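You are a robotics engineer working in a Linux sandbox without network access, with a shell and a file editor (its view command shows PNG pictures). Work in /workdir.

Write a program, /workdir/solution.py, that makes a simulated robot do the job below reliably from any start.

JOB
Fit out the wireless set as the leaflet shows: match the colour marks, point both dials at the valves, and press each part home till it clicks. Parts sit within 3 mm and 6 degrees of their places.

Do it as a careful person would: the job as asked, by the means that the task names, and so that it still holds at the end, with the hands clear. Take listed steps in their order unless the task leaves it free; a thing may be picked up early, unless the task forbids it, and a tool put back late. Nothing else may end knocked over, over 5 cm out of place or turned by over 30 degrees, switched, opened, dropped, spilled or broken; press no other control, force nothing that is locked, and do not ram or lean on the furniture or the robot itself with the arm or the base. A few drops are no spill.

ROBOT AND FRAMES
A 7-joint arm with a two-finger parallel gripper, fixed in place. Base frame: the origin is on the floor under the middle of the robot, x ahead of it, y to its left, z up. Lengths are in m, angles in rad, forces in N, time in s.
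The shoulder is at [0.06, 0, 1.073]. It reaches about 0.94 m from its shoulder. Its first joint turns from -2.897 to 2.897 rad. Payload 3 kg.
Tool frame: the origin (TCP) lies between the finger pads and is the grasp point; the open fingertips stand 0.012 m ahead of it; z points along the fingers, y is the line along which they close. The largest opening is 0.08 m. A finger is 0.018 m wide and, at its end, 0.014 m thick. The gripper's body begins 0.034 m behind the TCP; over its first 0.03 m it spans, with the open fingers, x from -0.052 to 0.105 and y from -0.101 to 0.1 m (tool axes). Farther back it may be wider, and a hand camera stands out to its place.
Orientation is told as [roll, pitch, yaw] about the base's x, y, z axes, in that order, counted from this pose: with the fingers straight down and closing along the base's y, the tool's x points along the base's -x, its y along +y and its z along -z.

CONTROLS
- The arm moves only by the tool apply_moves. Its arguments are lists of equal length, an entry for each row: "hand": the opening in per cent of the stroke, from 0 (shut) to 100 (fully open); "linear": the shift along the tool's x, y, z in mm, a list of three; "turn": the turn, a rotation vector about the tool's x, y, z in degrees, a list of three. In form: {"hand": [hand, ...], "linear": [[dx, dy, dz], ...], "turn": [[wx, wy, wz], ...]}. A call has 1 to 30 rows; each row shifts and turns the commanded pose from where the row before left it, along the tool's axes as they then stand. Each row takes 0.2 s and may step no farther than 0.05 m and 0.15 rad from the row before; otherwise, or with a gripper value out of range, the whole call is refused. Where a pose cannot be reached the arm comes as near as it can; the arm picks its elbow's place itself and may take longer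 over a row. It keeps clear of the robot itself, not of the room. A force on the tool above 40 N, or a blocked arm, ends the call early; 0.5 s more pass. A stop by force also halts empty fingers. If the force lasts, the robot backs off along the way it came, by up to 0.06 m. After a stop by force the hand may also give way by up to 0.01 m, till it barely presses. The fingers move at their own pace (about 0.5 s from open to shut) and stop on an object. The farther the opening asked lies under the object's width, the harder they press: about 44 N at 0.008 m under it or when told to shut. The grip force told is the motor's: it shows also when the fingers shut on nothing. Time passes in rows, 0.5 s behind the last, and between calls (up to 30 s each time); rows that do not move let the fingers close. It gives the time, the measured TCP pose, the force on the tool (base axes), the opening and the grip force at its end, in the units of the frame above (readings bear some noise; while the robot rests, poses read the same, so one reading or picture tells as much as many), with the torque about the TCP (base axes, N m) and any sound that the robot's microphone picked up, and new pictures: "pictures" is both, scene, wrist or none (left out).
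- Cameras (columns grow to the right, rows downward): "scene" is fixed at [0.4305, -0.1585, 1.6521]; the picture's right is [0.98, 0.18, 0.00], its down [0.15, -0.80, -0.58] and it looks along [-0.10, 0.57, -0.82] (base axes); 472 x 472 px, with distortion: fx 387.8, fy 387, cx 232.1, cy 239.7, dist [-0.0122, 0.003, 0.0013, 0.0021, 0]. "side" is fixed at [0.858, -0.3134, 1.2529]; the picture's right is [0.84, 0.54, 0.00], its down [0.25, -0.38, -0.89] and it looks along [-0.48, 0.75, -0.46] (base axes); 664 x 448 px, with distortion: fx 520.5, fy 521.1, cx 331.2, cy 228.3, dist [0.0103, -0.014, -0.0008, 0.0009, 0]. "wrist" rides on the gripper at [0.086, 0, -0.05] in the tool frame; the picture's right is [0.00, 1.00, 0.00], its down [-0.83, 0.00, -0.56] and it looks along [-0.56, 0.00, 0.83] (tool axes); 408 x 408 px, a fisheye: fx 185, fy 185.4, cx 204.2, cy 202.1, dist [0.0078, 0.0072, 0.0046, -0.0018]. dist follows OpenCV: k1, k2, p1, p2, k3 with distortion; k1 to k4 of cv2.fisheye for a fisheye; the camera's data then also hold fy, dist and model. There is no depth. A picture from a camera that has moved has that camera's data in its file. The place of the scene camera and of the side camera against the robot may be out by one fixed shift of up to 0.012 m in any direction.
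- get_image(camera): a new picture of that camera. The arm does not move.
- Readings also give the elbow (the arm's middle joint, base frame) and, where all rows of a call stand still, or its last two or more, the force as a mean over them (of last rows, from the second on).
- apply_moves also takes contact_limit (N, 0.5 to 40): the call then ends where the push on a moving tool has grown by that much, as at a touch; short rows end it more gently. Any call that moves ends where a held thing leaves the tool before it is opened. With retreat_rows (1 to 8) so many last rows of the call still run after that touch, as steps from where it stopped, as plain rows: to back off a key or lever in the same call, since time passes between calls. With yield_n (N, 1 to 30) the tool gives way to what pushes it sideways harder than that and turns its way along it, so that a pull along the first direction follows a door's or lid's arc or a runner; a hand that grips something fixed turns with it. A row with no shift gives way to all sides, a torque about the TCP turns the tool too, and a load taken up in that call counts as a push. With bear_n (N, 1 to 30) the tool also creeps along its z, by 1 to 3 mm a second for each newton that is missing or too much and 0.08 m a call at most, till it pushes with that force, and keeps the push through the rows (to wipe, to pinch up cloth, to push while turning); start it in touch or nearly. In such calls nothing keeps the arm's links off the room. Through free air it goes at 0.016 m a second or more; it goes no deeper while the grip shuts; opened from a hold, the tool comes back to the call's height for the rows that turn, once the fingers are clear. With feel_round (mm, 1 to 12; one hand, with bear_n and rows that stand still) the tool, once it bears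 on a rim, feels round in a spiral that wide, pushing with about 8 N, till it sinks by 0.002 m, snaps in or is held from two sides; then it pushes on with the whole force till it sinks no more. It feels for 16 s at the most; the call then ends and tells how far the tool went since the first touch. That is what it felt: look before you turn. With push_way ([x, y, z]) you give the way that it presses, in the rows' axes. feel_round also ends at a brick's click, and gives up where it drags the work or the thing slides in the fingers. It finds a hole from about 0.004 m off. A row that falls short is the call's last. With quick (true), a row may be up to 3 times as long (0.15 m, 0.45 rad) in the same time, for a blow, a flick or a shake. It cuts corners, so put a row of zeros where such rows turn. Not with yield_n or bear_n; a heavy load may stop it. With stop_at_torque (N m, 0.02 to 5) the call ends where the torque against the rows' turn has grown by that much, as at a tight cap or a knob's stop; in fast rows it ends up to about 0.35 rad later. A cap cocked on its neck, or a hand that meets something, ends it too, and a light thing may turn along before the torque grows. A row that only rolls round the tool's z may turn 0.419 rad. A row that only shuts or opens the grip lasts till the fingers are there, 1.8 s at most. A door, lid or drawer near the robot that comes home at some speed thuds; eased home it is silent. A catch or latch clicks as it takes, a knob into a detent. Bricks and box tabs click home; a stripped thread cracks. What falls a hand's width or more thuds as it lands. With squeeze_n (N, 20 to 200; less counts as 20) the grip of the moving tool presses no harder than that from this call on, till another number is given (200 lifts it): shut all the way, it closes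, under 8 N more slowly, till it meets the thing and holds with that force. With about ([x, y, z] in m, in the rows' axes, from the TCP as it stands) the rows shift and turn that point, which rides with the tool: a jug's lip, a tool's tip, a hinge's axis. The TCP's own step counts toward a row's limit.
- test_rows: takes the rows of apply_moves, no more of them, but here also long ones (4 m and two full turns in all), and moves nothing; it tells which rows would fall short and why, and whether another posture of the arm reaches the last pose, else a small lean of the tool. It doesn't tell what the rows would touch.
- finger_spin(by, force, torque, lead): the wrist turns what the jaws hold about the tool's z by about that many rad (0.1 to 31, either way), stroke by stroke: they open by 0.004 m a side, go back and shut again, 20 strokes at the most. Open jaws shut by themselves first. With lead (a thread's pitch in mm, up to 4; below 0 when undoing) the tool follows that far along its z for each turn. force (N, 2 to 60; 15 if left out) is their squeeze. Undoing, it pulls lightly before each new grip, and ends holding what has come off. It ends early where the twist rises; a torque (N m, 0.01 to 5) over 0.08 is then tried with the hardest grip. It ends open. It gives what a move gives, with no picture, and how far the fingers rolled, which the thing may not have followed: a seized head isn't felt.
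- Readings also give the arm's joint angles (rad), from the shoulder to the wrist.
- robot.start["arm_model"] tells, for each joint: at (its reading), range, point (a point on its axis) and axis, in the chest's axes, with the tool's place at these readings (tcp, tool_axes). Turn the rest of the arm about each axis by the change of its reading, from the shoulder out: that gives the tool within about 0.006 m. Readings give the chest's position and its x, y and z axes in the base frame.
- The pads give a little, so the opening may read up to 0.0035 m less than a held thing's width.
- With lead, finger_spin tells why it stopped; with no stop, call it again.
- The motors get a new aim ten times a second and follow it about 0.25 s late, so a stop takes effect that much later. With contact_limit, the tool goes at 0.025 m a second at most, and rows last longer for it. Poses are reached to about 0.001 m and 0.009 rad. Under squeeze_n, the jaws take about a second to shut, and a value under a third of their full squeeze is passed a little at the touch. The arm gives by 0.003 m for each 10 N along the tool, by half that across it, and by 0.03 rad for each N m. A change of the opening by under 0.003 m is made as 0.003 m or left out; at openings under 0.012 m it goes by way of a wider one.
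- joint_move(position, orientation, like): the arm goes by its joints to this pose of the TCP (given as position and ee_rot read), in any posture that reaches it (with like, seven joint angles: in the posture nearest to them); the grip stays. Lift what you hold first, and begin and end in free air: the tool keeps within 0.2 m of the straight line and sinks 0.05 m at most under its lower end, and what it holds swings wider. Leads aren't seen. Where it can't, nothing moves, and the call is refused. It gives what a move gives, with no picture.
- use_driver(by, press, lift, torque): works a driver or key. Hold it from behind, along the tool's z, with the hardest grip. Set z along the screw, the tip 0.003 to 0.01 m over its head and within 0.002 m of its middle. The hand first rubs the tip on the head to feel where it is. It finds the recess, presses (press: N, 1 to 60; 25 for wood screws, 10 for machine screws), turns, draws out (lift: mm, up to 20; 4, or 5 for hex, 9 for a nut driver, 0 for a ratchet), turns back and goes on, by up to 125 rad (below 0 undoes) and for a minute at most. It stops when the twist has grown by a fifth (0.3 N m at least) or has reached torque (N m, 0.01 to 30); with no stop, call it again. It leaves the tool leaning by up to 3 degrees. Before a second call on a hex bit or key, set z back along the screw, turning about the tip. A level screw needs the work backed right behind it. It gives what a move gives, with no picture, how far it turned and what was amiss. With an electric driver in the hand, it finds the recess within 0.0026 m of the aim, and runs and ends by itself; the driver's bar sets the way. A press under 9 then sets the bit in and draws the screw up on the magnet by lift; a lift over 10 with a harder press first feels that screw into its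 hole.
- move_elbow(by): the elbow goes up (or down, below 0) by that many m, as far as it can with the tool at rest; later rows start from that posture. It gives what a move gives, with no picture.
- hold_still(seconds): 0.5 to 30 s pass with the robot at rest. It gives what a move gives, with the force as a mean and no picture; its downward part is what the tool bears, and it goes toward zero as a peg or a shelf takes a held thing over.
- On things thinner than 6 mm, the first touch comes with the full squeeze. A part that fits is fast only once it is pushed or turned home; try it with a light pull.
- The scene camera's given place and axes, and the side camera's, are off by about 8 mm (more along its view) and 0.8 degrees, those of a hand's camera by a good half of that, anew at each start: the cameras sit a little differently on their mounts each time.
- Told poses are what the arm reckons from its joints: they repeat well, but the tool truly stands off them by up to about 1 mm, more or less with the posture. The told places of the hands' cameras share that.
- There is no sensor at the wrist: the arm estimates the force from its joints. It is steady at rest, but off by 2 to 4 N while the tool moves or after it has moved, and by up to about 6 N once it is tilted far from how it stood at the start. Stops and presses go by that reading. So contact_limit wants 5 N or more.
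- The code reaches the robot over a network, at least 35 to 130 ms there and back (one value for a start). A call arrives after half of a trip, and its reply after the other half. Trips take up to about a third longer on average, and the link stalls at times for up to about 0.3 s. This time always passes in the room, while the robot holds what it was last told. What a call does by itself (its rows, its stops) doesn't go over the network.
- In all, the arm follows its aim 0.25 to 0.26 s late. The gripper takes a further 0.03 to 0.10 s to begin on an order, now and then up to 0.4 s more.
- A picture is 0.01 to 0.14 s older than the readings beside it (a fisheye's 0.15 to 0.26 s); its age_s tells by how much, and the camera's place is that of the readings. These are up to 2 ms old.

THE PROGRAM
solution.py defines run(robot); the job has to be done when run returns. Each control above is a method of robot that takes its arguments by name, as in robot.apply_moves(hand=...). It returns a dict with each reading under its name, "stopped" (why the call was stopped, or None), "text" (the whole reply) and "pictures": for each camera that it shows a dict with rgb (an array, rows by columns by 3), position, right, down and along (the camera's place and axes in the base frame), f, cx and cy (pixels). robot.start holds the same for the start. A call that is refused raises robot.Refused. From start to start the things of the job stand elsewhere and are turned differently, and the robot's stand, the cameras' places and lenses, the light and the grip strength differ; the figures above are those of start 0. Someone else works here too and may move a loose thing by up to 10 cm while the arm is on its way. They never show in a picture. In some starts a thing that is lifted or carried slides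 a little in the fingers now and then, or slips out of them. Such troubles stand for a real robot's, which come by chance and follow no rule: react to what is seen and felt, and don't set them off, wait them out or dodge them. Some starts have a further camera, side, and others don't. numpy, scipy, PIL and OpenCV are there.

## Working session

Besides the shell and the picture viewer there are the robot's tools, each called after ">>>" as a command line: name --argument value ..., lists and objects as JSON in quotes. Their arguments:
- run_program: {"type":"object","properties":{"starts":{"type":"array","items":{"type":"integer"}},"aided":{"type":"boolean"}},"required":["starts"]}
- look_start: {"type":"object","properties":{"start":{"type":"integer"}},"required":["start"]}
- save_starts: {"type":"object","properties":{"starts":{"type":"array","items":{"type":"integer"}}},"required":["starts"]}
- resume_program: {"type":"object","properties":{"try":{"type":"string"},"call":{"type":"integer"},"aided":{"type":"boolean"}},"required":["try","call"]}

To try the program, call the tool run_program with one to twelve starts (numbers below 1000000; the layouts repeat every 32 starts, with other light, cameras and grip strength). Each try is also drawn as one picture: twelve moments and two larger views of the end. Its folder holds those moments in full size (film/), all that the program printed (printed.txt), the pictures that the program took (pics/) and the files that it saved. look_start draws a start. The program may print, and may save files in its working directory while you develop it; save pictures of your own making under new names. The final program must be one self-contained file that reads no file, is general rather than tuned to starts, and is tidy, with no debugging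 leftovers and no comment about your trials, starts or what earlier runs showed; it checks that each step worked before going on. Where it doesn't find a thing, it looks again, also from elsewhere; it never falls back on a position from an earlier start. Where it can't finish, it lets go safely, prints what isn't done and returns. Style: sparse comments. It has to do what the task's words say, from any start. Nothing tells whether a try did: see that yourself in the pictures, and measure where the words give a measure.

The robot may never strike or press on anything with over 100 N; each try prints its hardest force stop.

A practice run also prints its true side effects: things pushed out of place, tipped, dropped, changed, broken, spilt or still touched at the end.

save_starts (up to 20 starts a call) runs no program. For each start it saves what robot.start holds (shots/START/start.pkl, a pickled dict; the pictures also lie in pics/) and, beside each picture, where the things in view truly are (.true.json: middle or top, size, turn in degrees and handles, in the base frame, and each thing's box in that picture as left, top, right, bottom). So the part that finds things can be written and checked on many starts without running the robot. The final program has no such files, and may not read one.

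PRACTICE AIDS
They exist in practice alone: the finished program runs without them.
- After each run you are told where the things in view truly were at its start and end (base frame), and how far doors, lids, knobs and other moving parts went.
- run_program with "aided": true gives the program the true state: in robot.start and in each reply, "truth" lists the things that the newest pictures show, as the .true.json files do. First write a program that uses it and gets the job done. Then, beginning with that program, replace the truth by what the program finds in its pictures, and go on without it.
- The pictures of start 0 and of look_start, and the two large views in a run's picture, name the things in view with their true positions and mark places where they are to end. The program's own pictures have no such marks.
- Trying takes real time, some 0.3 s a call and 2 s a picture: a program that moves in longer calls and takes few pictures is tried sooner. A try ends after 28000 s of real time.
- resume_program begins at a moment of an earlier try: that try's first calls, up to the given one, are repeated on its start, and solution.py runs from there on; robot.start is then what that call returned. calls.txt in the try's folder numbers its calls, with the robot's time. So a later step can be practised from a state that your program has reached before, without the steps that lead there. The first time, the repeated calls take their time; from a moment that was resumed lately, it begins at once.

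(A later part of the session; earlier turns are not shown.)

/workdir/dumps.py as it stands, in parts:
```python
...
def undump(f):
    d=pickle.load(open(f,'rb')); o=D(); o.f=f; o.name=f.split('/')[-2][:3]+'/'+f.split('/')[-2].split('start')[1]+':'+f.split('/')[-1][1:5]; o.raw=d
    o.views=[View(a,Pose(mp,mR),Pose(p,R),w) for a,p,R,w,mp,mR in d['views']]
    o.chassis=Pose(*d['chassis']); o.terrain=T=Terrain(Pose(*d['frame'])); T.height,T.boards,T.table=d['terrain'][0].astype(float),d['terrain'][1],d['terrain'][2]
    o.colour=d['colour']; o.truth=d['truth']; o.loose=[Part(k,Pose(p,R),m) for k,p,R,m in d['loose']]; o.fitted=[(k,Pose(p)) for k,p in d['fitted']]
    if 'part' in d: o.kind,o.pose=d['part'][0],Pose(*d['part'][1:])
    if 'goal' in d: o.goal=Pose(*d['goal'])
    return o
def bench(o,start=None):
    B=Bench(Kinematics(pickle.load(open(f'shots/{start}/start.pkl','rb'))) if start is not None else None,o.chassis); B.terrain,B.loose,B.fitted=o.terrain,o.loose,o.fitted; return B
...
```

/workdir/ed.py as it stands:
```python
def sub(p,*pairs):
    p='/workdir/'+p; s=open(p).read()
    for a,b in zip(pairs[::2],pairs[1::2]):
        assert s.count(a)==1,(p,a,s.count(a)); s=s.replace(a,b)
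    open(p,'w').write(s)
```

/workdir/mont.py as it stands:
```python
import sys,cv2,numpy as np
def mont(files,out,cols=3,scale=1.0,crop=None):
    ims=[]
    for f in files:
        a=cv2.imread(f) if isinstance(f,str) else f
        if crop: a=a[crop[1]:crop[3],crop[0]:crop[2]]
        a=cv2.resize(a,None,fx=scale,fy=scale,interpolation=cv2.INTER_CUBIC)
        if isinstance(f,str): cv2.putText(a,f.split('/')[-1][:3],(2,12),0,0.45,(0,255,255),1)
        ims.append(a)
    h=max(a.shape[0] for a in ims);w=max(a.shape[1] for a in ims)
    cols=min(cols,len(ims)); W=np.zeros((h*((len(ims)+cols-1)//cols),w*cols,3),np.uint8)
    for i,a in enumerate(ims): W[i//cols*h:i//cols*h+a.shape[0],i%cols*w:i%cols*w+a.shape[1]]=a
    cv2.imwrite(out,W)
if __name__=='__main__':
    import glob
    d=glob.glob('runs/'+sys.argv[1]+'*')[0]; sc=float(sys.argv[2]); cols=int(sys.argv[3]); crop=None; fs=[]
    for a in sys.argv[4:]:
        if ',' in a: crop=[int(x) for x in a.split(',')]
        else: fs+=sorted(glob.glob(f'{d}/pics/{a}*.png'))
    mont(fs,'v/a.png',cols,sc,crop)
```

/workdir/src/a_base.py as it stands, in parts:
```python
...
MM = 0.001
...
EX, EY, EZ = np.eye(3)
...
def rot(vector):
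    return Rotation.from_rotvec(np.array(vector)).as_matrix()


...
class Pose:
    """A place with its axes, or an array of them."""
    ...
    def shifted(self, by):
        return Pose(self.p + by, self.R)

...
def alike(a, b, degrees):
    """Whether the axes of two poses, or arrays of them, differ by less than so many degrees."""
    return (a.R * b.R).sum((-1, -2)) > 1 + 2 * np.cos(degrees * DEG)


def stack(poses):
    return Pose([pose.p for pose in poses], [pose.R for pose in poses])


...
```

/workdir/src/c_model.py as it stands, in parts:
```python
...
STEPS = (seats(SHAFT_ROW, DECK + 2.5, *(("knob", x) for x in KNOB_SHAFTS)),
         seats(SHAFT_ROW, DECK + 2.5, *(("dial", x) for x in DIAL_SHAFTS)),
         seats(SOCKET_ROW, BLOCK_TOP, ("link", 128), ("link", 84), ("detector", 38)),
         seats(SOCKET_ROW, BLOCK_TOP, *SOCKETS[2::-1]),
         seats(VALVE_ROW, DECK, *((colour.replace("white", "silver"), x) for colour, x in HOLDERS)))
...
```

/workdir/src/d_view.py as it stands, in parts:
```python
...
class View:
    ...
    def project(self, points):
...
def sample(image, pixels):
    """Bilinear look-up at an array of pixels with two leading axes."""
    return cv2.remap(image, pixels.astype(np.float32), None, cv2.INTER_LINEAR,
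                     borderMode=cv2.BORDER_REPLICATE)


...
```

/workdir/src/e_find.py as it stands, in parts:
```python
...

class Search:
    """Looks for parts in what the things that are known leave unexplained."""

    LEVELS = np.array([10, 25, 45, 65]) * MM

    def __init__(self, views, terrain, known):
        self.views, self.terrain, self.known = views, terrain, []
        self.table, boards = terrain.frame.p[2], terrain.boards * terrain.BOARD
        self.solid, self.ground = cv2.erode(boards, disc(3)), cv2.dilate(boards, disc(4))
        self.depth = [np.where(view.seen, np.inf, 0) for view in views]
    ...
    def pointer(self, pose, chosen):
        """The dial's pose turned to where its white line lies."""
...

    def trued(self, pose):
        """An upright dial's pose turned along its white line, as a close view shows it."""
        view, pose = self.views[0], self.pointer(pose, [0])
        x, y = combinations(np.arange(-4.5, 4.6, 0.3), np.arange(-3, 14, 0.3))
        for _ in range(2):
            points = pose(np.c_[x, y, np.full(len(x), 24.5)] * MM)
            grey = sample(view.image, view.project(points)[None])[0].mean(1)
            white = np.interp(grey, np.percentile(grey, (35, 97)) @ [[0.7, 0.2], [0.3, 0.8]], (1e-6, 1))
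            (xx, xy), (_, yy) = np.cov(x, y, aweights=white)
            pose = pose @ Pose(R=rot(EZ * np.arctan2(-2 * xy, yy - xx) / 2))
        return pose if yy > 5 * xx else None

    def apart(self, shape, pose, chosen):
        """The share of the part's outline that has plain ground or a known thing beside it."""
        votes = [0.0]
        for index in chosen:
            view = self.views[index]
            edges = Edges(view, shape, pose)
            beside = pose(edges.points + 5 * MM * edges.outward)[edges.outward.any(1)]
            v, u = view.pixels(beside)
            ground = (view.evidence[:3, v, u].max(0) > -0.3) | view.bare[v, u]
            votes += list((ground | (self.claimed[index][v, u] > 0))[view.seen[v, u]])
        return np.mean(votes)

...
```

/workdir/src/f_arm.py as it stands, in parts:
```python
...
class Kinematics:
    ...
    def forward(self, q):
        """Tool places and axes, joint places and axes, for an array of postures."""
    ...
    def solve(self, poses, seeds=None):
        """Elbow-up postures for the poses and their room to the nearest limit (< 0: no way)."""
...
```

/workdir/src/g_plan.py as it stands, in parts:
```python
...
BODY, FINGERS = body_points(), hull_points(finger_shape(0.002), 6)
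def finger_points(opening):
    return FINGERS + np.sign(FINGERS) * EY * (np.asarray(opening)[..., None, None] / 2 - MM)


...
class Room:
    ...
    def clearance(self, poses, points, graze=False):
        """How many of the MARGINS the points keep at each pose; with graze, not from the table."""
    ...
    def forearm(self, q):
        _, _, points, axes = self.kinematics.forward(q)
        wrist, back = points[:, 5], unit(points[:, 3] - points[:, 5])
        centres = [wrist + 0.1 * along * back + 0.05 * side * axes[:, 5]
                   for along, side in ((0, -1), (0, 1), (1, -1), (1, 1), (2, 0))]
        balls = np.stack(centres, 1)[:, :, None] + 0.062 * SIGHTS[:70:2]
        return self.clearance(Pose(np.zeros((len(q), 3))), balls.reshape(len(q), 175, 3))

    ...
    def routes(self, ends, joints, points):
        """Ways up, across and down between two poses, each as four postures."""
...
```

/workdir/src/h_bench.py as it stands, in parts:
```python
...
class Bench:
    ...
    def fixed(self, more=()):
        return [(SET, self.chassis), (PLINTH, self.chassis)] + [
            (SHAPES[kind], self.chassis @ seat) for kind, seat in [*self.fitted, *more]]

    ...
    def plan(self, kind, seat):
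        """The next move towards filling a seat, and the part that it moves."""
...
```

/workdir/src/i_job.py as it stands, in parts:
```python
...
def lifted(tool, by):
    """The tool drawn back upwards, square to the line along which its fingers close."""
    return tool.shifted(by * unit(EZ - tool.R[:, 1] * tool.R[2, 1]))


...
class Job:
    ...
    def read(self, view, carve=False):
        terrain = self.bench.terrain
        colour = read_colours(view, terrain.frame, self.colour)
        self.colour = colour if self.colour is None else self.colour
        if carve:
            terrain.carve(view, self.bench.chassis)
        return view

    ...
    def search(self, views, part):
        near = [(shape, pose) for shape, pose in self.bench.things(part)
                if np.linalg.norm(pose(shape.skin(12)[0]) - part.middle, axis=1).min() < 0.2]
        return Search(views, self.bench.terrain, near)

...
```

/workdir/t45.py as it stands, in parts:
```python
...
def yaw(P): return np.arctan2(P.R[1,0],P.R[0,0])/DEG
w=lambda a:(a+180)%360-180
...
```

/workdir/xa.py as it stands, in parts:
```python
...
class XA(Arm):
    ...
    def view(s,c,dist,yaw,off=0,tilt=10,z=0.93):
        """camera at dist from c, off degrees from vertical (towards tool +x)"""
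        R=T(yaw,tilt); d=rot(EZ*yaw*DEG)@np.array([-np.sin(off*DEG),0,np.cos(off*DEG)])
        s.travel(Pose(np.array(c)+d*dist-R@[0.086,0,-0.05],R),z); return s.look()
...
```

```bash
cd /workdir; cat src/i_job.py
```

```text
# ---------------------------------------------------------------- the job

# Where the hand's camera looks from: its place over the set in mm, the tool's yaw and tilt.
ROUND_THE_SET = ((0, -150, 270, 0, 0), (60, -90, 230, 80, 20), (-60, -90, 230, -80, 20),
                 (0, -70, 230, -170, 10), (0, -220, 190, 0, -25), (0, -70, 260, 0, 30))
OVER_THE_TABLE = ((0, -150, 270, 0, 0), (-250, -60, 290, 20, 5), (-330, -190, 280, 30, 0),
                  (-330, -340, 270, 30, 0), (-110, -350, 250, 0, 0), (0, -220, 200, 0, -25),
                  (110, -350, 250, 0, 0), (330, -340, 270, -30, 0), (330, -190, 280, -20, 0),
                  (270, -60, 280, -10, 5))
FROM_ELSEWHERE = ((480, -270, 280, -30, 0), (200, -220, 240, 0, 0), (190, -20, 270, 0, 20),
                  (0, 0, 270, 0, 25), (-190, -20, 270, 0, 20), (-200, -220, 240, 0, 0),
                  (-480, -300, 300, 30, 0))


def lifted(tool, by):
    """The tool drawn back upwards, square to the line along which its fingers close."""
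    return tool.shifted(by * unit(EZ - tool.R[:, 1] * tool.R[2, 1]))


def matched(kind, pose, like):
    """Of the poses that look the same, the one nearest to another."""
    if kind == "knob" or kind in VALVES:
        return Pose(pose.p, turn_onto(like.R[:, 2], pose.R[:, 2]) @ like.R)
    return max(pose @ symmetries(kind), key=lambda twin: (twin.R * like.R).sum())


def fit_held(kind, pose, view):
    """The pose of the part in the fingers, with the share of its edges that agree."""
    sight, closing = unit(pose(KINDS[kind].middle) - view.pose.p), view.tool.R[:, 1]
    across = unit(np.cross(closing, sight))
    axes = np.c_[across, closing, np.cross(across, closing)]
    prior = stiffness((1, 0.2, 0.2), (0.5, 0.08 if kind in COILS else 0.5, 0.5), axes)
    return refine(SHAPES[kind], pose, [view], prior, (6, 4, 3, 2), pivot=pose.inv()(view.tool.p),
                  lenient=True)


class Job:
    def __init__(self, robot):
        self.robot, self.arm = robot, Arm(robot)
        self.kinematics = self.arm.kinematics
        self.bench = self.colour = self.held = None
        self.phantoms, self.troubles = [], 0

    # ------------------------------------------------------------ getting about

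    def check(self, stopped):
        if self.held and self.arm.width < 8 * MM:
            raise Trouble(f"the {self.held.kind} slipped out of the hand")
        if stopped:
            raise Trouble(stopped)

    def tour(self, frame, stops):
        """Pictures from high above the table."""
        views = []
        for *place, yaw, tilt in stops:
            R = frame.R @ lean(90 + yaw, tilt)
            tool = Pose(frame(np.array(place) * MM) - R @ Arm.CAMERA, R)
            inwards = unit((self.kinematics.shoulder - tool.p) * [1, 1, 0])
            q, room = self.kinematics.solve(tool.shifted(np.arange(0, 0.3, 0.02)[:, None] * inwards))
            for posture in q[room > 0.1][:1]:
                self.arm.swing(posture)
                self.arm.follow(rest=1)
                views.append(self.arm.look())
        return views

    def travel(self, goal):
        """Up, across and down to a pose, clear of all that is known."""
        arm, room = self.arm, self.bench.room()
        points = np.vstack([BODY[::3], finger_points(arm.width)[::2]])
        if self.held:
            points = np.vstack([points, self.held.pose(self.held.shape.skin(7)[0])])
        way, kept = room.route(stack([arm.aim, goal]), arm.joints, points)
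        if kept < len(room.MARGINS): note("travel", kept) #dev
        if kept < 2:
            self.bench.failures.append(goal)
            raise Trouble("no clear way")
        self.check(arm.lift_to(way[0]))
        for before, q in zip(way, way[1:]):
            if np.abs(q - before).max() > 0.01:
                arm.swing(q)
        self.check(arm.follow(goal, step=0.02, rest=1))

    def rise(self):
        """Straight up till the hand is above everything on the table, as far as the joints allow."""
        tool = lifted(self.arm.aim, 0.02)
        low = tool(np.vstack([BODY, FINGERS]))[:, 2].min() - self.bench.chassis.p[2]
        if low < 0.16:
            self.arm.follow(tool)
            self.arm.lift_to(self.kinematics.raised(tool, self.arm.joints, 0.16 - low))

    def withdraw(self):
        """Takes the open hand high over the front of the table."""
        self.rise()
        self.arm.grip(0.08)
        self.travel(self.bench.chassis @ Pose((0, -0.24, 0.28), lean(90)))

    # ------------------------------------------------------------ looking

    def locate(self):
        """Finds the set, and with it how the hand's camera sits."""
        pictures = self.robot.start["pictures"]
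        for attempt, table in enumerate((0.74, 0.74, 0.71, 0.77)):
            if attempt:
                pictures = {name: self.robot.get_image(camera=name)["pictures"][name] for name in pictures}
            views = [View(picture) for name, picture in pictures.items() if name == "scene" or attempt]
            near, _ = max((find_set(view, table, find_set(view, table)[0]) for view in views),
                          key=lambda found: found[1])
            chassis = calibrate(self.tour(near, ROUND_THE_SET), near)
            if chassis:
                self.bench = Bench(self.kinematics, chassis)
                return
        raise Trouble("the set was not found")

    def relocate(self, view):
        """Takes the set's pose anew from a picture of it from above."""
        chassis, others = self.bench.chassis, self.bench.fixed()[2:]
        pose, share = refine(SET, chassis, [view], FLAT, others=others)
        if share < 0.45:
            pose, _ = find_set(view, chassis.p[2])
            pose, share = refine(SET, pose, [view], FLAT, (12, 8, 5, 3, 2, 1.5))
        note("relocate", share, (pose.p - chassis.p) / MM, rotvec(pose.R @ chassis.R.T) / DEG) #dev
        if share > 0.45 and np.abs(pose(0.1 * np.eye(3)) - chassis(0.1 * np.eye(3))).max() > 1.2 * MM:
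            self.bench.chassis = pose

    def read(self, view, carve=False):
        terrain = self.bench.terrain
        colour = read_colours(view, terrain.frame, self.colour)
        self.colour = colour if self.colour is None else self.colour
        if carve:
            terrain.carve(view, self.bench.chassis)
        return view

    def survey(self):
        """Maps the table afresh and finds all parts that are not fitted yet."""
        bench, views, terrain = self.bench, [], Terrain(self.bench.terrain.frame)
        wanted = Counter(kind for kind, _ in bench.missing())
        for stops in OVER_THE_TABLE, FROM_ELSEWHERE:
            new = self.tour(terrain.frame, stops)
            if not views:
                self.relocate(new[0])
            bench.terrain, bench.loose = terrain, []
            views += [self.read(view, carve=True) for view in new]
            terrain.outline()
            terrain.clear(PLINTH, bench.chassis, 6 * MM)
            search, where = Search(views, terrain, bench.fixed()), terrain.exposed()
            for kind in filter(wanted.get, KINDS):
                doubted = [place for other, place in self.phantoms if other == kind]
                bench.loose += [Part(kind, pose, merit)
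                                for merit, pose in search.find(kind, wanted[kind], where, doubted)]
            if sum(part.merit > 0.45 for part in bench.loose) == sum(wanted.values()):
                break
        for part in bench.loose:
            terrain.clear(part.shape, part.pose, 0.012)
        dev_survey(self, views) #dev

    def search(self, views, part):
        near = [(shape, pose) for shape, pose in self.bench.things(part)
                if np.linalg.norm(pose(shape.skin(12)[0]) - part.middle, axis=1).min() < 0.2]
        return Search(views, self.bench.terrain, near)

    def close_views(self, place):
        """Pictures of a place from above, from two sides."""
        side, yaw, tilt = combinations(range(7), range(0, 360, 30), (-20, 0, 20, 35))
        R, at, views = lean(yaw, tilt), side * np.pi / 3, []
        sights = unit(np.c_[np.cos(at), np.sin(at), 0 * at] * 0.6 * (side[:, None] > 0) + EZ)
        tools = Pose(place + 0.175 * sights - R @ Arm.CAMERA, R)
        seen = -np.einsum("ni,nij->nj", sights, R)
        costs = self.bench.room().costs(tools.shifted(-0.015 * EZ), 0.08, {0: 0})[0] + 0.7 * (side > 0)
        costs[(seen @ Arm.SIGHT < 0.78) | (seen[:, 0] < -0.6)] = np.inf
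        for _ in range(2):
            i = (costs - (R * self.arm.aim.R).sum((1, 2)) / 4).argmin()
            if np.isfinite(costs[i]):
                self.travel(tools[i])
                self.arm.grip(0.08)
                views.append(self.read(self.arm.look(), carve=True))
                costs += 10 * np.maximum(sights @ sights[i] - 0.8, 0) ** 0.5
        return views

    def inspect(self, part):
        """Looks closely at a part, and around it if it is not there."""
        terrain, kind = self.bench.terrain, part.kind
        views = self.close_views(part.middle)
        if not views:
            part.inspected = True
            return
        search = self.search(views, part)
        merit, pose = search.examine(kind, part.middle)
        if merit < 0.55:
            gap = np.linalg.norm(terrain.places - terrain.frame.inv()(part.middle)[:2], axis=2)
            found = self.search(views, part).find(kind, 1, (gap < 0.13) & terrain.table)
            merit, pose = max([(merit, pose), *found], key=lambda find: find[0])
        guesses = [pose] * bool(merit > 0.45) + [part.pose] * bool(merit < 0.55 < part.merit)
        share, pose = max((search.confirm(kind, guess, stiffness((2, 2, 0.15), (0.3, 0.3, 3)))
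                           for guess in guesses), key=lambda fit: fit[0], default=(0, None))
        dev_seen("inspect", self, part, (merit, share), pose, views) #dev
        if share < 0.5:
            if part.merit < 0.55:
                self.phantoms.append((kind, part.middle))
            self.bench.loose.remove(part)
            raise Trouble(f"lost sight of a {kind}")
        moved = np.linalg.norm(pose(KINDS[kind].middle) - part.middle)
        part.pose, part.merit, part.inspected = levelled(kind, pose), max(merit, 0.6), moved < 0.04
        terrain.clear(part.shape, part.pose, 0.008)

    def recheck(self, part):
        """The part's pose as seen from just above it, if it still lies about where it did."""
        view = self.read(self.arm.look())
        search = self.search([view], part)
        share, pose = search.confirm(part.kind, part.pose, stiffness((0.5, 0.5, 0.15), (0.3, 0.3, 1)))
        dev_seen("recheck", self, part, (share, share), pose, [view]) #dev
        if share < (0.45 if part.inspected else 0.65):
            return None
        if part.kind == "dial" and pose.R[2, 2] > 0.9:
            return search.trued(pose) or (pose if part.inspected else None)
        return matched(part.kind, pose, part.pose)

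    # ------------------------------------------------------------ handling

    def approach(self, part, move):
        """Hovers over a part; returns the move as corrected by a last look, if it still holds."""
        self.arm.grip(move.opening)
        self.travel(lifted(move.start, 0.02).shifted(0.02 * EZ))
        pose = self.recheck(part)
        if pose is None:
            if part.inspected:
                self.bench.failures.append(move.start)
            self.inspect(part)
            return None
        start, part.pose = pose @ part.pose.inv() @ move.start, pose
        before, now = self.bench.room(part).costs(stack([move.start, start]), move.opening, {0: 0})[0]
        if not alike(start, move.start, 8) or now > before + 3:
            part.pose = levelled(part.kind, pose)
            return None
        if not move.width:
            move = move._replace(end=start.shifted(move.end.p - move.start.p))
        self.check(self.arm.follow(lifted(start, 0.022)))
        return move._replace(start=start)

    def drag(self, part, move):
        arm = self.arm
        arm.touch_down(move.start.shifted(-0.006 * EZ), 0.012)
        sunk = np.clip(arm.pose.p[2] - move.start.p[2], -4 * MM, 4 * MM) - 3 * MM
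        arm.follow(move.start.shifted(sunk * EZ), step=0.002)
        note("drag", sunk / MM, arm.force) #dev
        arm.follow(move.end.shifted(sunk * EZ), step=0.005, rest=1, contact_limit=16)
        note("dragged", (arm.pose.p - move.end.p) / MM, arm.force) #dev
        part.pose = part.pose.shifted((arm.pose.p - move.start.p) * [1, 1, 0])
        arm.follow(arm.aim.shifted(0.03 * EZ))

    def pick(self, part, move):
        """Takes a part and lifts it; returns whether it is in the hand."""
        arm = self.arm
        arm.settle(move.start, contact_limit=8)
        error = move.start.inv()(arm.pose.p)
        if np.linalg.norm(error) < 2.5 * MM:
            arm.grip(0)
            note("gripped", arm.width / MM, move.width / MM, error / MM, arm.force) #dev
        least = move.width - 6 * MM if move.seated else 0.7 * move.width
        if arm.opening or not least < arm.width < move.width + 2.5 * MM:
            note("missed", error / MM, arm.force) #dev
            self.bench.failures.append(move.start)
            arm.grip(move.opening)
            arm.follow(lifted(move.start, 0.025))
            return False
        self.bench.loose.remove(part)
        self.held, part.pose = part, (move.start.inv() @ part.pose).shifted(-error * [1, 0, 1])
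        dev_held("closed", self) #dev
        self.check(arm.follow(lifted(arm.aim, 0.03), step=0.015))
        return True

    def let_go(self, opening, pose):
        """Opens the hand and lifts it off the part, which is left at a pose."""
        part, self.held = self.held, None
        part.pose = pose
        self.bench.loose.append(part)
        self.arm.grip(opening)
        self.arm.follow(lifted(self.arm.aim, 0.025), step=0.01)

    def put_down(self, move):
        self.travel(move.end.shifted(0.02 * EZ))
        self.arm.touch_down(move.end, 0.008)
        note("put", (self.arm.pose.p - move.end.p) / MM, self.arm.force) #dev
        self.let_go(move.release, move.goal)

    def put_aside(self):
        """Lays what the hand holds on an open spot."""
        part, room = self.held, self.bench.room()
        grasp = Grasps(part.pose.inv()[None], np.array([self.arm.width + 2 * MM]), np.zeros(1))
        move = plan_staging(room, part.kind, self.arm.pose @ part.pose, grasp)
        if np.isinf(move.cost):
            move = plan_tumble(room, part.kind, self.arm.pose @ part.pose, grasp)
        if np.isinf(move.cost):
            raise Trouble(f"no room to lay the {part.kind} down")
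        self.put_down(move)

    def align(self, move):
        """From a picture over the seat: the tool's pose with the held part home."""
        arm, part, bench = self.arm, self.held, self.bench
        view = arm.look()
        pose, share = fit_held(part.kind, arm.pose @ part.pose, view)
        others = bench.fixed()[2:] + [(part.shape, pose)]
        near, seen = refine(SET, bench.chassis, [view], stiffness((0.4, 0.4, 0.2), (0.02, 0.02, 0.2)),
                            others=others, pivot=bench.chassis.inv()(move.goal.p))
        dev_align(self, view, pose, share, near, seen, move) #dev
        if share > 0.4:
            part.pose = arm.pose.inv() @ pose
        seat = near @ bench.chassis.inv() @ move.goal if seen > 0.3 else move.goal
        seat = matched(part.kind, seat, pose)
        goal = seat @ part.pose.inv()
        if np.isinf(bench.room().costs(goal[None], move.release, {0: 0})[0][0]):
            goal = Pose(seat.p - move.end.R @ part.pose.p, move.end.R)
        return goal, seat

    def insert(self, move):
        """Feels the held part into its socket and presses it; lets go if it is in, and tells so."""
        arm, kind = self.arm, self.held.kind
        rim = 9.5 * MM if kind in ("knob", "dial") else 12.5 * MM
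        self.travel(move.end.shifted((rim + 0.012) * EZ))
        goal, seat = self.align(move)
        arm.clicked, lowest = False, goal.p[2] - 3.5 * MM

        def on_rim():
            return not arm.clicked and arm.pose.p[2] - goal.p[2] > rim - 4 * MM

        self.check(arm.settle(goal.shifted((rim + 3.5 * MM) * EZ), 0.8 * MM, step=0.005))
        arm.follow(arm.aim.shifted(-0.01 * EZ), step=0.0025)
        arm.press(11, lowest)
        note("try", (arm.pose.p[2] - goal.p[2]) / MM, arm.force) #dev
        if on_rim():
            arm.feel(4 if kind in VALVES else 6)
            note("felt", (arm.pose.p - goal.p) @ self.bench.chassis.R / MM, arm.force) #dev
        astray = np.linalg.norm((arm.pose.p - goal.p)[:2]) > 5.5 * MM
        if not on_rim():
            arm.press(20 if astray else 33 if kind in VALVES else 27, lowest)
        arm.ease()
        self.check(None)
        if not arm.clicked and (on_rim() or astray or kind in VALVES):
            return False
        self.let_go(move.release, seat)
        return True

    def press_home(self, part):
        """Presses on top of a part with shut fingertips, till it clicks."""
        arm = self.arm
        top = part.pose.p + EZ * part.shape.skin(1.5)[0][:, 2].max()
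        hands, awkward = fingertips(top[None])
        costs = self.bench.room().costs(hands.shifted(5 * MM * EZ), 0, {0: 0})[0] + 6 * awkward
        if np.isinf(costs.min()):
            return
        hand = hands[costs.argmin()]
        arm.follow(arm.aim.shifted(0.03 * EZ))
        arm.grip(0)
        self.travel(hand.shifted(0.025 * EZ))
        arm.settle(hand.shifted(0.014 * EZ))
        arm.touch_down(arm.aim.shifted(-0.017 * EZ), 0.014)
        arm.press(37, hand.p[2] - 3 * MM)
        note("pressed", arm.clicked, (arm.pose.p - hand.p) / MM) #dev
        arm.ease()
        arm.follow(arm.aim.shifted(0.03 * EZ))

    # ------------------------------------------------------------ the steps

    def fit(self, part, move):
        """Takes the held part to its seat; returns whether it clicked home there."""
        if not self.insert(move):
            note("NOSOCKET") #dev
            self.bench.failures.append(move.end)
            self.rise()
            self.put_aside()
            return False
        if not self.arm.clicked:
            self.press_home(part)
        return self.arm.clicked

    def next_move(self, kind, seat):
        """The next move towards filling a seat and its part; no move, if that needs a look first."""
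        bench = self.bench
        move, part = bench.plan(kind, seat)
        for other in bench.loose if np.isinf(move.cost) else ():
            if other.kind == kind:
                if not other.inspected:
                    return None, other
                bench.terrain.clear(other.shape, other.pose, 0.035)  # it may be hemmed in by mere shadows
        if np.isinf(move.cost):
            move, part = bench.plan(kind, seat)
        dev_plan(self, kind, seat, move, part) #dev
        if np.isinf(move.cost):
            raise Trouble("no way to get at one")
        delicate = part.merit < 0.6 or move.cost > 7 or move.seated and kind in COILS
        return None if delicate and not part.inspected else move, part

    def advance(self, kind, seat):
        """Takes one step towards filling a seat: a look, a drag, a move or the fitting itself."""
        move, part = self.next_move(kind, seat)
        if move:
            move = self.approach(part, move)
            if not move:
                return
            part.moves, part.inspected = part.moves + 1, False
            if not move.width:
                self.drag(part, move)
            elif self.pick(part, move):
                if not move.seated:
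                    self.put_down(move)
                    return
                if self.fit(part, move):
                    self.bench.loose.remove(part)
                    self.bench.fitted.append((kind, seat))
                    return
        self.inspect(part)

    def free_hand(self):
        self.rise()
        if self.held and self.arm.width > 8 * MM:
            self.put_aside()
        self.held = None
        self.withdraw()

    def fill(self, kind, seat):
        """Works on one seat till it is filled, or till too much has gone wrong."""
        enough = self.troubles + 5
        for _ in range(30):
            if (kind, seat) in self.bench.fitted or self.troubles >= enough:
                return
            try:
                if self.bench.stale:
                    self.free_hand()
                    self.survey()
                    self.bench.stale = False
                self.advance(kind, seat)
            except Exception as trouble:
                print(f"{kind}: {trouble}")
                dev_trouble(self, trouble) #dev
                self.troubles, self.bench.stale = self.troubles + 1, True

    def work(self):
        self.locate()
        self.survey()
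        dev_stop(self) #dev
        for step in STEPS:
            for kind, seat in self.bench.order(step) * 2:
                self.fill(kind, seat)
        for kind, seat in self.bench.missing():
            self.fill(kind, seat)

    def finish(self):
        """Leaves the hand empty and clear, and tells what is not done."""
        for attempt in range(4 if self.bench else 0):
            try:
                if attempt > 1 and self.held:
                    self.arm.follow(self.arm.aim.shifted(-0.3 * EZ), contact_limit=6)
                    self.let_go(self.arm.width + 0.01, self.arm.pose @ self.held.pose)
                self.free_hand()
                break
            except Exception as trouble:
                print(f"While clearing the hand: {trouble}")
        dev_review(self) #dev
        missing = self.bench.missing() if self.bench else sum(STEPS, [])
        for kind, seat in missing:
            print(f"Not done: the {kind} at {seat.p[0] / MM:+.0f} mm from the set's middle.")
        if not missing:
            print("All parts clicked home.")


def run(robot):
    dev_begin(robot) #dev
    job = Job(robot)
    try:
        job.work()
    except Exception as trouble:
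        print(f"Stopped: {trouble}")
        dev_trouble(job, trouble) #dev
    finally:
        job.finish()
```

```bash
cd /workdir; cat t45.py; cat t43.py; cat dev.py
```

```text
from dumps import *
import os
def yaw(P): return np.arctan2(P.R[1,0],P.R[0,0])/DEG
w=lambda a:(a+180)%360-180
if not os.path.exists('dialset.pkl'):
    L=[]
    for f in sorted(glob.glob('runs/02[124]_*/d*_recheck.pkl')+glob.glob('runs/02[124]_*/d*_align.pkl')):
        if pickle.load(open(f,'rb'))['part'][0]!='dial': continue
        o=undump(f); v=o.views[0]; ts=[t for t in o.truth if 'dial' in t['name']]
        if not ts: continue
        t=min(ts,key=lambda t:np.linalg.norm(o.pose.p-t['centre']))
        if t['tilt']>15 or np.linalg.norm(o.pose(EZ*.012)-t['centre'])>.009: continue
        read_colours(v,o.terrain.frame,o.colour); S=Search([v],o.terrain,[])
        P=S.confirm('dial',o.pose,stiffness((0.5,0.5,0.15),(0.3,0.3,1)))[1] if 'recheck' in f else fit_held('dial',o.pose,v)[0]
        L.append((o.name,'align' in f,o.raw['views'][0],P.p.copy(),P.R.copy(),t['yaw']))
    pickle.dump(L,open('dialset.pkl','wb'))
L=[(n,al,View(a[0],Pose(a[4],a[5]),Pose(a[1],a[2]),a[3]),Pose(p,R),y) for n,al,a,p,R,y in pickle.load(open('dialset.pkl','rb'))]
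def rect(v,P):
    x,y=np.meshgrid(np.arange(-8,8,.15),np.arange(20,-6,-.15)); return v.rgb,sample(v.rgb,v.project(P(np.dstack([x,y,0*x+24.5])*MM)))
def line(view,pose):
    for _ in range(2):
        x,y=np.meshgrid(np.arange(-6,6.1,0.2),np.arange(3,12.1,0.5))
        grey=sample(view.image,view.project(pose(np.dstack([x,y,0*x+24.5])*MM))).min(2)
        ridge=np.minimum(grey[:,10:-10]-grey[:,:-20],grey[:,10:-10]-grey[:,20:]); ridge=np.maximum(ridge,0)
        slant,shift=combinations(np.arange(-12,12.1,0.25),np.arange(-2.5,2.6,0.05))
        cols=(shift[:,None]-np.tan(slant*DEG)[:,None]*(y[:,0]-7.5)+4)/0.2
        score=sample(ndimage.gaussian_filter1d(ridge,2.5,axis=1),np.dstack([cols,0*cols+np.arange(len(y))])).mean(1)
        pose=pose@Pose(R=rot(EZ*slant[score.argmax()]*DEG))
    return pose
def line2(view,pose):
    x,y=np.meshgrid(np.arange(-4.5,4.6,0.25),np.arange(-3,13.5,0.25))
    for _ in range(2):
        grey=sample(view.image,view.project(pose(np.dstack([x,y,0*x+24.5])*MM))).min(2)
        grey=grey-ndimage.grey_opening(grey,size=(1,25))
        white=np.clip(grey/np.percentile(grey,95)-0.3,0,0.5)
        lab,_=ndimage.label(white>0); k=np.bincount(lab.ravel(),white.ravel()).argmax(); white=white*(lab==k)
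        (xx,xy),(_,yy)=np.cov(x.ravel(),y.ravel(),aweights=white.ravel())
        pose=pose@Pose(R=rot(EZ*np.arctan2(-2*xy,yy-xx)/2))
    return pose
if __name__=='__main__':
    E=[];ims=[]
    for n,al,v,P,y in L:
        v.seen=np.ones(v.rgb.shape[:2],bool); S=Search.__new__(Search); S.views=[v]; S.read=lambda i,p,m:(0,np.ones(p.shape[:-1]))
        a=S.trued(P); e=[w(yaw(Q)-y) if Q else np.nan for Q in (a,line(v,P),line2(v,P))]; E.append([al]+e)
        if not np.max(np.abs(e))<1.9:
            print(n,al,np.array(e)); im=rect(v,P)[1][...,::-1].copy(); im=np.uint8(np.clip(im*(230./im.max()),0,255)); cv2.putText(im,n[2:],(0,10),0,.35,(0,255,255)); ims.append(im)
    E=np.array(E)
    for k in (0,1): e=E[E[:,0]==k,1:]; print(k,len(e),np.nanstd(e,0).round(2).tolist(),np.nanmax(np.abs(e),0))
    mont(ims,'v/a.png',10,1.2)
from dumps import *
# route from start 9's pick
o=undump('runs/022_start9/d0305_recheck.pkl'); B=bench(o,9); B.fitted=[(k,s) for k,s in B.fitted]; K=B.kinematics
seat=[s for k,s in sum(STEPS,[]) if k=='green'][0]; m,part=B.plan('green',seat); print(m.cost)
B.loose.remove(part); hp=m.start.inv()@part.pose
pts=np.vstack([BODY[::3],finger_points(.05)[::2],hp(part.shape.skin(7)[0])]); a=m.start.shifted(.03*EZ)
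t=time.time(); q,kept=B.room().route(stack([a,m.end.shifted(.0245*EZ)]),K.solve(a[None])[0][0],pts); print(kept,time.time()-t,q,sep='\n')
for j in ([1.9,.5,-2.1,2.6,-2.6,-.4,-2.98],[1.4,1.,-1.4,1.9,-2.4,-.6,-.8]):
    j=np.array(j); p,R,_,_=K.forward(j[None]); q,kept=B.room().route(stack([Pose(p[0],R[0]),m.end.shifted(.0245*EZ)]),j,pts); print(kept,q,sep='\n')
# start 7
o=undump('runs/022_start7/d0528_inspect.pkl'); B=bench(o,7); seat=[s for k,s in sum(STEPS,[]) if k=='blue'][0]; m,part=B.plan('blue',seat); print(m.cost,m.width,o.chassis.inv()(m.goal.p)*1000,o.chassis.inv()(part.pose.p)*1000)
import glob,json,sys,pickle,time
def load(names=None):
    g=sys._getframe(1).f_globals
    for f in sorted(glob.glob('/workdir/src/*.py')):
        if names is None or f.split('/')[-1][0] in names: exec(compile(open(f).read(),f,'exec'),g)
    g['np'].set_printoptions(precision=4,suppress=True,linewidth=150)
import numpy as np, cv2
from mont import mont
def picture(f):
    d=json.load(open(f.replace('.png','.json'))); d['rgb']=cv2.imread(f)[...,::-1].copy(); return d
def draw(view,sets,scale=3,pad=12,box=None):
    """sets: list of (pixels, colour)"""
    P=np.vstack([s[0] for s in sets]+[np.zeros((0,2))])
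    if box is None:
        if not len(P): P=np.array([[204,204.]])
        lo=np.maximum(P.min(0)-pad,0).astype(int);hi=np.minimum(P.max(0)+pad,view.rgb.shape[1::-1]).astype(int)
    else: lo,hi=np.array(box[:2]),np.array(box[2:])
    im=cv2.resize(view.rgb[lo[1]:hi[1],lo[0]:hi[0],::-1],None,fx=scale,fy=scale,interpolation=cv2.INTER_CUBIC)
    for px,c in sets:
        for u in ((px-lo+.5)*scale-.5).round().astype(int): cv2.circle(im,(int(u[0]),int(u[1])),1 if scale>3 else 0,c,-1)
    return im
```

```bash
cd /workdir; cp -r src src_024; cat > e1.py <<'EOF'
from ed import sub
s=open('/workdir/src/e_find.py').read()
a=s.index('    def trued(self, pose):'); b=s.index('    def apart(self')
s=s[:a]+s[b:]
s=s.replace('''class Search:
''','''def trued(view, pose):
    """A dial's pose turned along its white line, if a close view shows that plainly."""
    x, y = np.meshgrid(np.arange(-4.5, 4.6, 0.25), np.arange(-3, 13.5, 0.25))
    top = np.dstack([x, y, np.full(x.shape, 24.5)]) * MM
    for _ in range(2):
        grey = sample(view.image, view.project(pose(top))).min(2)
        grey -= ndimage.grey_opening(grey, size=(1, 25))
        white = np.clip(grey / (np.percentile(grey, 95) + 1e-6) - 0.3, 1e-9, 0.5)
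        labels, _ = ndimage.label(white > 1e-6)
        white *= labels == np.bincount(labels.ravel(), white.ravel()).argmax()
        (xx, xy), (_, yy) = np.cov(x.ravel(), y.ravel(), aweights=white.ravel())
        pose = pose @ Pose(R=rot(EZ * np.arctan2(-2 * xy, yy - xx) / 2))
    return pose if yy > 5 * xx else None


class Search:
''')
open('/workdir/src/e_find.py','w').write(s)
sub('src/i_job.py','return search.trued(pose) or (pose if part.inspected else None)','return trued(view, search.pointer(pose, [0])) or (pose if part.inspected else None)',
'''        others = bench.fixed()[2:] + [(part.shape, pose)]
''','''        exact = trued(view, pose) if part.kind == "dial" else None
        if exact and alike(exact, pose, 12):
            pose = exact
        others = bench.fixed()[2:] + [(part.shape, pose)]
''')
EOF
python3 e1.py; cat > t46.py <<'EOF'
from t45 import *
E=[]
for n,al,v,P,y in L:
    Q=trued(v,P); E.append([al,w(yaw(P)-y),w(yaw(Q)-y) if Q else np.nan])
    if Q is None: print(n,al,'None')
E=np.array(E)
for k in (0,1): e=E[E[:,0]==k,1:]; print(k,len(e),np.nanstd(e,0).round(2).tolist(),np.nanmax(np.abs(e),0))
EOF
python3 t46.py; grep -n "no clear way" -B8 runs/024_start20/log.txt runs/024_start29/log.txt runs/024_start31/log.txt | cut -c1-220
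```

```text
0 75 [1.47, 0.56] [5.9 1.8]
1 73 [1.47, 0.69] [4.9 2.4]
runs/024_start20/log.txt-116- 334 1106 try 1.0 [-3.4 -0.4 12.1]
runs/024_start20/log.txt-117- 335 1110 press 3.9 [-6.4  0.9 22.6] [1.4 0.6 9.1]
runs/024_start20/log.txt-118- 336 1113   >> None ['heard: snap'] [ 0.5 -0.2 21.2] w 45.0
runs/024_start20/log.txt-119- 336 1113 press 2.6 [ 0.5 -0.2 21.2] [ 3.3 -0.5  9.8]
runs/024_start20/log.txt-120- 339 1122 PLAN fit red [ 195. -263.    8.] -> [-122.    5.] c2.9 (az-162 ln22 cam-22) (az175 ln69 cam+65)
runs/024_start20/log.txt-121- 347 1141 inspect red 0.75 0.95 moved [0.  0.2 0.1] 0.41 ERR [ 0.5 -0.9  1.2] tilt 90/90
runs/024_start20/log.txt-122- 347 1141 PLAN fit red [ 195. -263.    8.] -> [-122.    5.] c2.8 (az-173 ln35 cam-35) (az180 ln55 cam+55)
runs/024_start20/log.txt-123- 348 1145 travel 0
runs/024_start20/log.txt:124: 348 1145 TROUBLE no clear way
--
runs/024_start29/log.txt-99- 316 1094 press 3.74 [-1.4 -0.5 10.2] [1.5 0.6 6.6]
runs/024_start29/log.txt-100- 316 1094 try 0.24 [-1.4 -0.5 10.2]
runs/024_start29/log.txt-101- 317 1098   >> None ['heard: snap'] [-4.5  0.  19.2] w 49.0
runs/024_start29/log.txt-102- 317 1098 press 2.34 [-4.5  0.  19.2] [ 1.4  1.2 10.2]
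runs/024_start29/log.txt-103- 320 1107 PLAN fit yellow [ 274. -325.    8.] -> [-68.   5.] c2.0 (az133 ln30 cam-30) (az180 ln60 cam+60)
runs/024_start29/log.txt-104- 328 1127 inspect yellow 0.69 0.76 moved [-0.1  0.1  0.2] 0.11 ERR [ 0.1 -1.   0. ] tilt 90/90
runs/024_start29/log.txt-105- 328 1128 PLAN fit yellow [ 274. -325.    9.] -> [-68.   5.] c2.0 (az133 ln30 cam-30) (az180 ln60 cam+60)
runs/024_start29/log.txt-106- 329 1132 travel 0
runs/024_start29/log.txt:107: 329 1132 TROUBLE no clear way
--
runs/024_start31/log.txt-115- 330  973 PLAN stage yellow [252. 121.   8.] -> [-270. -361.] c6.5 (az47 ln0 cam+0) (az-28 ln0 cam-0)
runs/024_start31/log.txt-116- 337  994 recheck yellow 0.81 0.81 moved [ 0.2 -0.2  0.1] 1.02 ERR [-0.3 -1.3 -0.1] tilt 90/90
runs/024_start31/log.txt-117- 342 1003 gripped 43.9 45.72 [-0.2 -0.3  0.2] [1.4 0.2 1.3]
runs/024_start31/log.txt-118- 348 1037 put [0.5 0.3 0.4] [1.9 1.  1.6]
runs/024_start31/log.txt-119- 350 1040 PLAN fit yellow [-270. -361.    8.] -> [-68.   5.] c3.1 (az-75 ln35 cam-35) (az0 ln55 cam+55)
runs/024_start31/log.txt-120- 358 1055 inspect yellow 0.6 0.8 moved [-0.4 -0.6  0.9] 0.86 ERR [ 0.4 -0.5 -0. ] tilt 90/90
runs/024_start31/log.txt-121- 358 1055 PLAN fit yellow [-269. -361.    9.] -> [-68.   5.] c2.3 (az-74 ln35 cam-35) (az0 ln55 cam+55)
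runs/024_start31/log.txt-122- 359 1059 travel 0
runs/024_start31/log.txt:123: 359 1059 TROUBLE no clear way
--
runs/024_start31/log.txt-126- 394 1159 PLAN stage yellow [-269. -362.    9.] -> [ -18. -197.] c6.6 (az115 ln10 cam+10) (az90 ln10 cam+10)
runs/024_start31/log.txt-127- 398 1203 recheck yellow 0.76 0.76 moved [0.7 0.8 0.1] 0.72 ERR [ 0.8 -0.8 -0.1] tilt 90/90
runs/024_start31/log.txt-128- 401 1210 gripped 43.9 45.69 [0.  0.1 0.2] [ 1.8 -0.4  2. ]
runs/024_start31/log.txt-129- 406 1231 put [-0.1 -0.3 -0. ] [ 0.2 -0.7  1.2]
runs/024_start31/log.txt-130- 408 1235 PLAN fit yellow [ -18. -197.    8.] -> [-68.   5.] c3.4 (az-105 ln35 cam-35) (az0 ln55 cam+55)
runs/024_start31/log.txt-131- 416 1252 inspect yellow 0.67 0.77 moved [-0.  -0.9  0.5] 4.29 ERR [ 0.1 -0.6  0. ] tilt 90/90
runs/024_start31/log.txt-132- 416 1252 PLAN fit yellow [ -17. -197.    9.] -> [-68.   5.] c3.2 (az-101 ln35 cam-35) (az0 ln55 cam+55)
runs/024_start31/log.txt-133- 417 1256 travel 0
runs/024_start31/log.txt:134: 417 1256 TROUBLE no clear way
runs/024_start31/log.txt-135- 452 1301 relocate 0.78 [-0.3 -0.4  0. ] [-0. -0.  0.]
runs/024_start31/log.txt-136- 452 1367 survey 10 gre(67,-248)72 yel(-17,-197)67 blu(-219,-173)55 ora(-373,-13)83 sil(-272,8)58 sil(-256,-244)56 sil(-322,-241)55
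runs/024_start31/log.txt-137- 452 1370 PLAN fit yellow [ -17. -197.    8.] -> [-68.   5.] c6.8 (az-102 ln35 cam-35) (az0 ln55 cam+55)
runs/024_start31/log.txt-138- 458 1404 inspect yellow 0.67 0.77 moved [0.2 0.3 0.3] 1.16 ERR [-0.2 -0.4 -0. ] tilt 90/90
runs/024_start31/log.txt-139- 458 1408 PLAN fit yellow [ -18. -197.    9.] -> [-68.   5.] c6.2 (az-101 ln35 cam-35) (az0 ln55 cam+55)
runs/024_start31/log.txt-140- 459 1413 travel 0
runs/024_start31/log.txt:141: 459 1413 TROUBLE no clear way
```

```bash
cd /workdir; cat > t47.py <<'EOF'
from dumps import *
np.set_printoptions(precision=2,suppress=True,linewidth=170)
for f,st,kind in (('runs/024_start20/d0347_inspect.pkl',20,'red'),('runs/024_start29/d0328_inspect.pkl',29,'yellow'),('runs/024_start31/d0358_inspect.pkl',31,'yellow'),('runs/024_start31/d0416_inspect.pkl',31,'yellow')):
    if not os.path.exists(f'shots/{st}/start.pkl'): print('no shot',st); continue
    o=undump(f); B=bench(o,st); K=B.kinematics
    seat=[s for k,s in sum(STEPS,[]) if k==kind][0]; m,part=B.plan(kind,seat); print(f,m.cost,K.low,K.high)
    goal=lifted(m.start,.02).shifted(.02*EZ); cur=o.views[-1].tool
    q,room=K.solve(stack([cur,m.start,goal])); print(q,room)
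    pts=np.vstack([BODY[::3],finger_points(m.opening)[::2]]); R=B.room()
    for qq in R.routes(stack([cur,goal]),q[0],pts):
        ok=((qq>K.low)&(qq<K.high)); 
        way=np.vstack([np.linspace(a,b,int(np.abs(a-b).max()/0.04)+2) for a,b in zip(qq,qq[1:])]); tools=Pose(*K.forward(way)[:2])
        c=R.clearance(tools.shifted(-.015*EZ),pts); fo=R.forearm(way)
        print(ok.all(1),c.min(),fo.min(),c.argmin(),len(c),qq[2],qq[3])
EOF
python3 t47.py
```

```text
runs/024_start20/d0347_inspect.pkl 2.8608552976636776 [-2.86 -1.73 -2.86  0.1  -2.86 -0.58 -3.65] [2.86 1.73 2.86 3.04 2.86 3.12 2.08]
[[-0.41  0.39 -0.01  2.25 -0.62  0.63 -0.94]
 [ 0.28  0.61 -0.67  2.65 -0.17 -0.23  1.18]
 [-0.57  0.31 -0.02  2.52 -1.56  0.23  2.18]] [ 0.78  0.35 -0.11]
[ True  True  True False] 6 6 0 85 [-0.57  0.08  0.    2.64 -1.13  0.26  1.77] [-0.57  0.31 -0.02  2.52 -1.56  0.23  2.18]
[ True  True  True False] 6 6 0 88 [-0.53 -0.08  0.    2.7  -0.83  0.34  1.49] [-0.57  0.31 -0.02  2.52 -1.56  0.23  2.18]
[ True  True  True  True] 6 6 0 66 [-0.49 -0.23  0.    2.7  -0.62  0.46  1.3 ] [-0.49 -0.23  0.    2.7  -0.62  0.46  1.3 ]
[ True  True  True False] 6 6 0 85 [-0.57  0.08  0.    2.64 -1.13  0.26  1.77] [-0.57  0.31 -0.02  2.52 -1.56  0.23  2.18]
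[ True  True  True False] 6 6 0 88 [-0.53 -0.08  0.    2.7  -0.83  0.34  1.49] [-0.57  0.31 -0.02  2.52 -1.56  0.23  2.18]
[ True  True  True  True] 6 6 0 66 [-0.49 -0.23  0.    2.7  -0.62  0.46  1.3 ] [-0.49 -0.23  0.    2.7  -0.62  0.46  1.3 ]
[ True  True  True False] 6 6 0 85 [-0.57  0.08  0.    2.64 -1.13  0.26  1.77] [-0.57  0.31 -0.02  2.52 -1.56  0.23  2.18]
[ True  True  True False] 6 6 0 88 [-0.53 -0.08  0.    2.7  -0.83  0.34  1.49] [-0.57  0.31 -0.02  2.52 -1.56  0.23  2.18]
[ True  True  True  True] 6 6 0 67 [-0.49 -0.23  0.    2.7  -0.62  0.46  1.3 ] [-0.49 -0.23  0.    2.7  -0.62  0.46  1.3 ]
[ True  True  True  True] 6 6 0 75 [-0.49 -0.43  0.    2.7  -0.62  0.46  1.3 ] [-0.49 -0.23  0.    2.7  -0.62  0.46  1.3 ]
[ True  True  True  True] 6 6 0 86 [-0.49 -0.63  0.    2.7  -0.62  0.46  1.3 ] [-0.49 -0.23  0.    2.7  -0.62  0.46  1.3 ]
[ True  True  True  True] 6 6 0 96 [-0.49 -0.83  0.    2.7  -0.62  0.46  1.3 ] [-0.49 -0.23  0.    2.7  -0.62  0.46  1.3 ]
runs/024_start29/d0328_inspect.pkl 1.982719388877109 [-2.86 -1.73 -2.86  0.1  -2.86 -0.58 -3.65] [2.86 1.73 2.86 3.04 2.86 3.12 2.08]
[[-0.16  0.3  -0.    2.47 -0.84  0.8  -0.49]
 [-0.52  0.42 -0.01  2.47 -0.93  0.63 -3.56]
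 [-0.52  0.3  -0.01  2.51 -0.85  0.69 -3.65]] [ 0.56  0.09 -0.  ]
[ True  True False False] 6 6 0 87 [-0.52  0.1  -0.01  2.51 -0.85  0.69 -3.65] [-0.52  0.3  -0.01  2.51 -0.85  0.69 -3.65]
[ True  True False False] 6 6 0 97 [-0.52 -0.1  -0.01  2.51 -0.85  0.69 -3.65] [-0.52  0.3  -0.01  2.51 -0.85  0.69 -3.65]
[ True  True False False] 6 6 0 106 [-0.52 -0.3  -0.01  2.51 -0.85  0.69 -3.65] [-0.52  0.3  -0.01  2.51 -0.85  0.69 -3.65]
runs/024_start31/d0358_inspect.pkl 3.0628378605696325 [-2.86 -1.73 -2.86  0.1  -2.86 -0.58 -3.65] [2.86 1.73 2.86 3.04 2.86 3.12 2.08]
[[ 1.06  0.4   0.    2.17  0.    0.58  0.54]
 [ 1.99  0.92 -0.93  2.37 -0.63 -0.24  1.79]
 [ 1.03  0.45 -0.03  2.28 -1.72  0.39 -3.9 ]] [ 0.86  0.29 -0.25]
[ True  True False False] 6 6 0 126 [ 1.03  0.25 -0.03  2.28 -1.72  0.39 -3.9 ] [ 1.03  0.45 -0.03  2.28 -1.72  0.39 -3.9 ]
[ True  True False False] 6 6 0 136 [ 1.03  0.05 -0.03  2.28 -1.72  0.39 -3.9 ] [ 1.03  0.45 -0.03  2.28 -1.72  0.39 -3.9 ]
[ True  True False False] 6 6 0 146 [ 1.03 -0.15 -0.03  2.28 -1.72  0.39 -3.9 ] [ 1.03  0.45 -0.03  2.28 -1.72  0.39 -3.9 ]
runs/024_start31/d0416_inspect.pkl 3.42792808675751 [-2.86 -1.73 -2.86  0.1  -2.86 -0.58 -3.65] [2.86 1.73 2.86 3.04 2.86 3.12 2.08]
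[[ 0.51  0.4  -0.    2.17 -0.01  0.58  0.52]
 [ 1.42  0.86 -0.81  2.55 -0.07 -0.36  1.24]
 [ 0.44  0.39 -0.03  2.39 -1.9   0.38 -3.77]] [ 0.87  0.21 -0.12]
[ True  True False False] 6 6 0 123 [ 0.44  0.19 -0.03  2.39 -1.9   0.38 -3.77] [ 0.44  0.39 -0.03  2.39 -1.9   0.38 -3.77]
[ True  True False False] 6 6 0 133 [ 0.44 -0.01 -0.03  2.39 -1.9   0.38 -3.77] [ 0.44  0.39 -0.03  2.39 -1.9   0.38 -3.77]
[ True  True False False] 6 6 0 143 [ 0.44 -0.21 -0.03  2.39 -1.9   0.38 -3.77] [ 0.44  0.39 -0.03  2.39 -1.9   0.38 -3.77]
```

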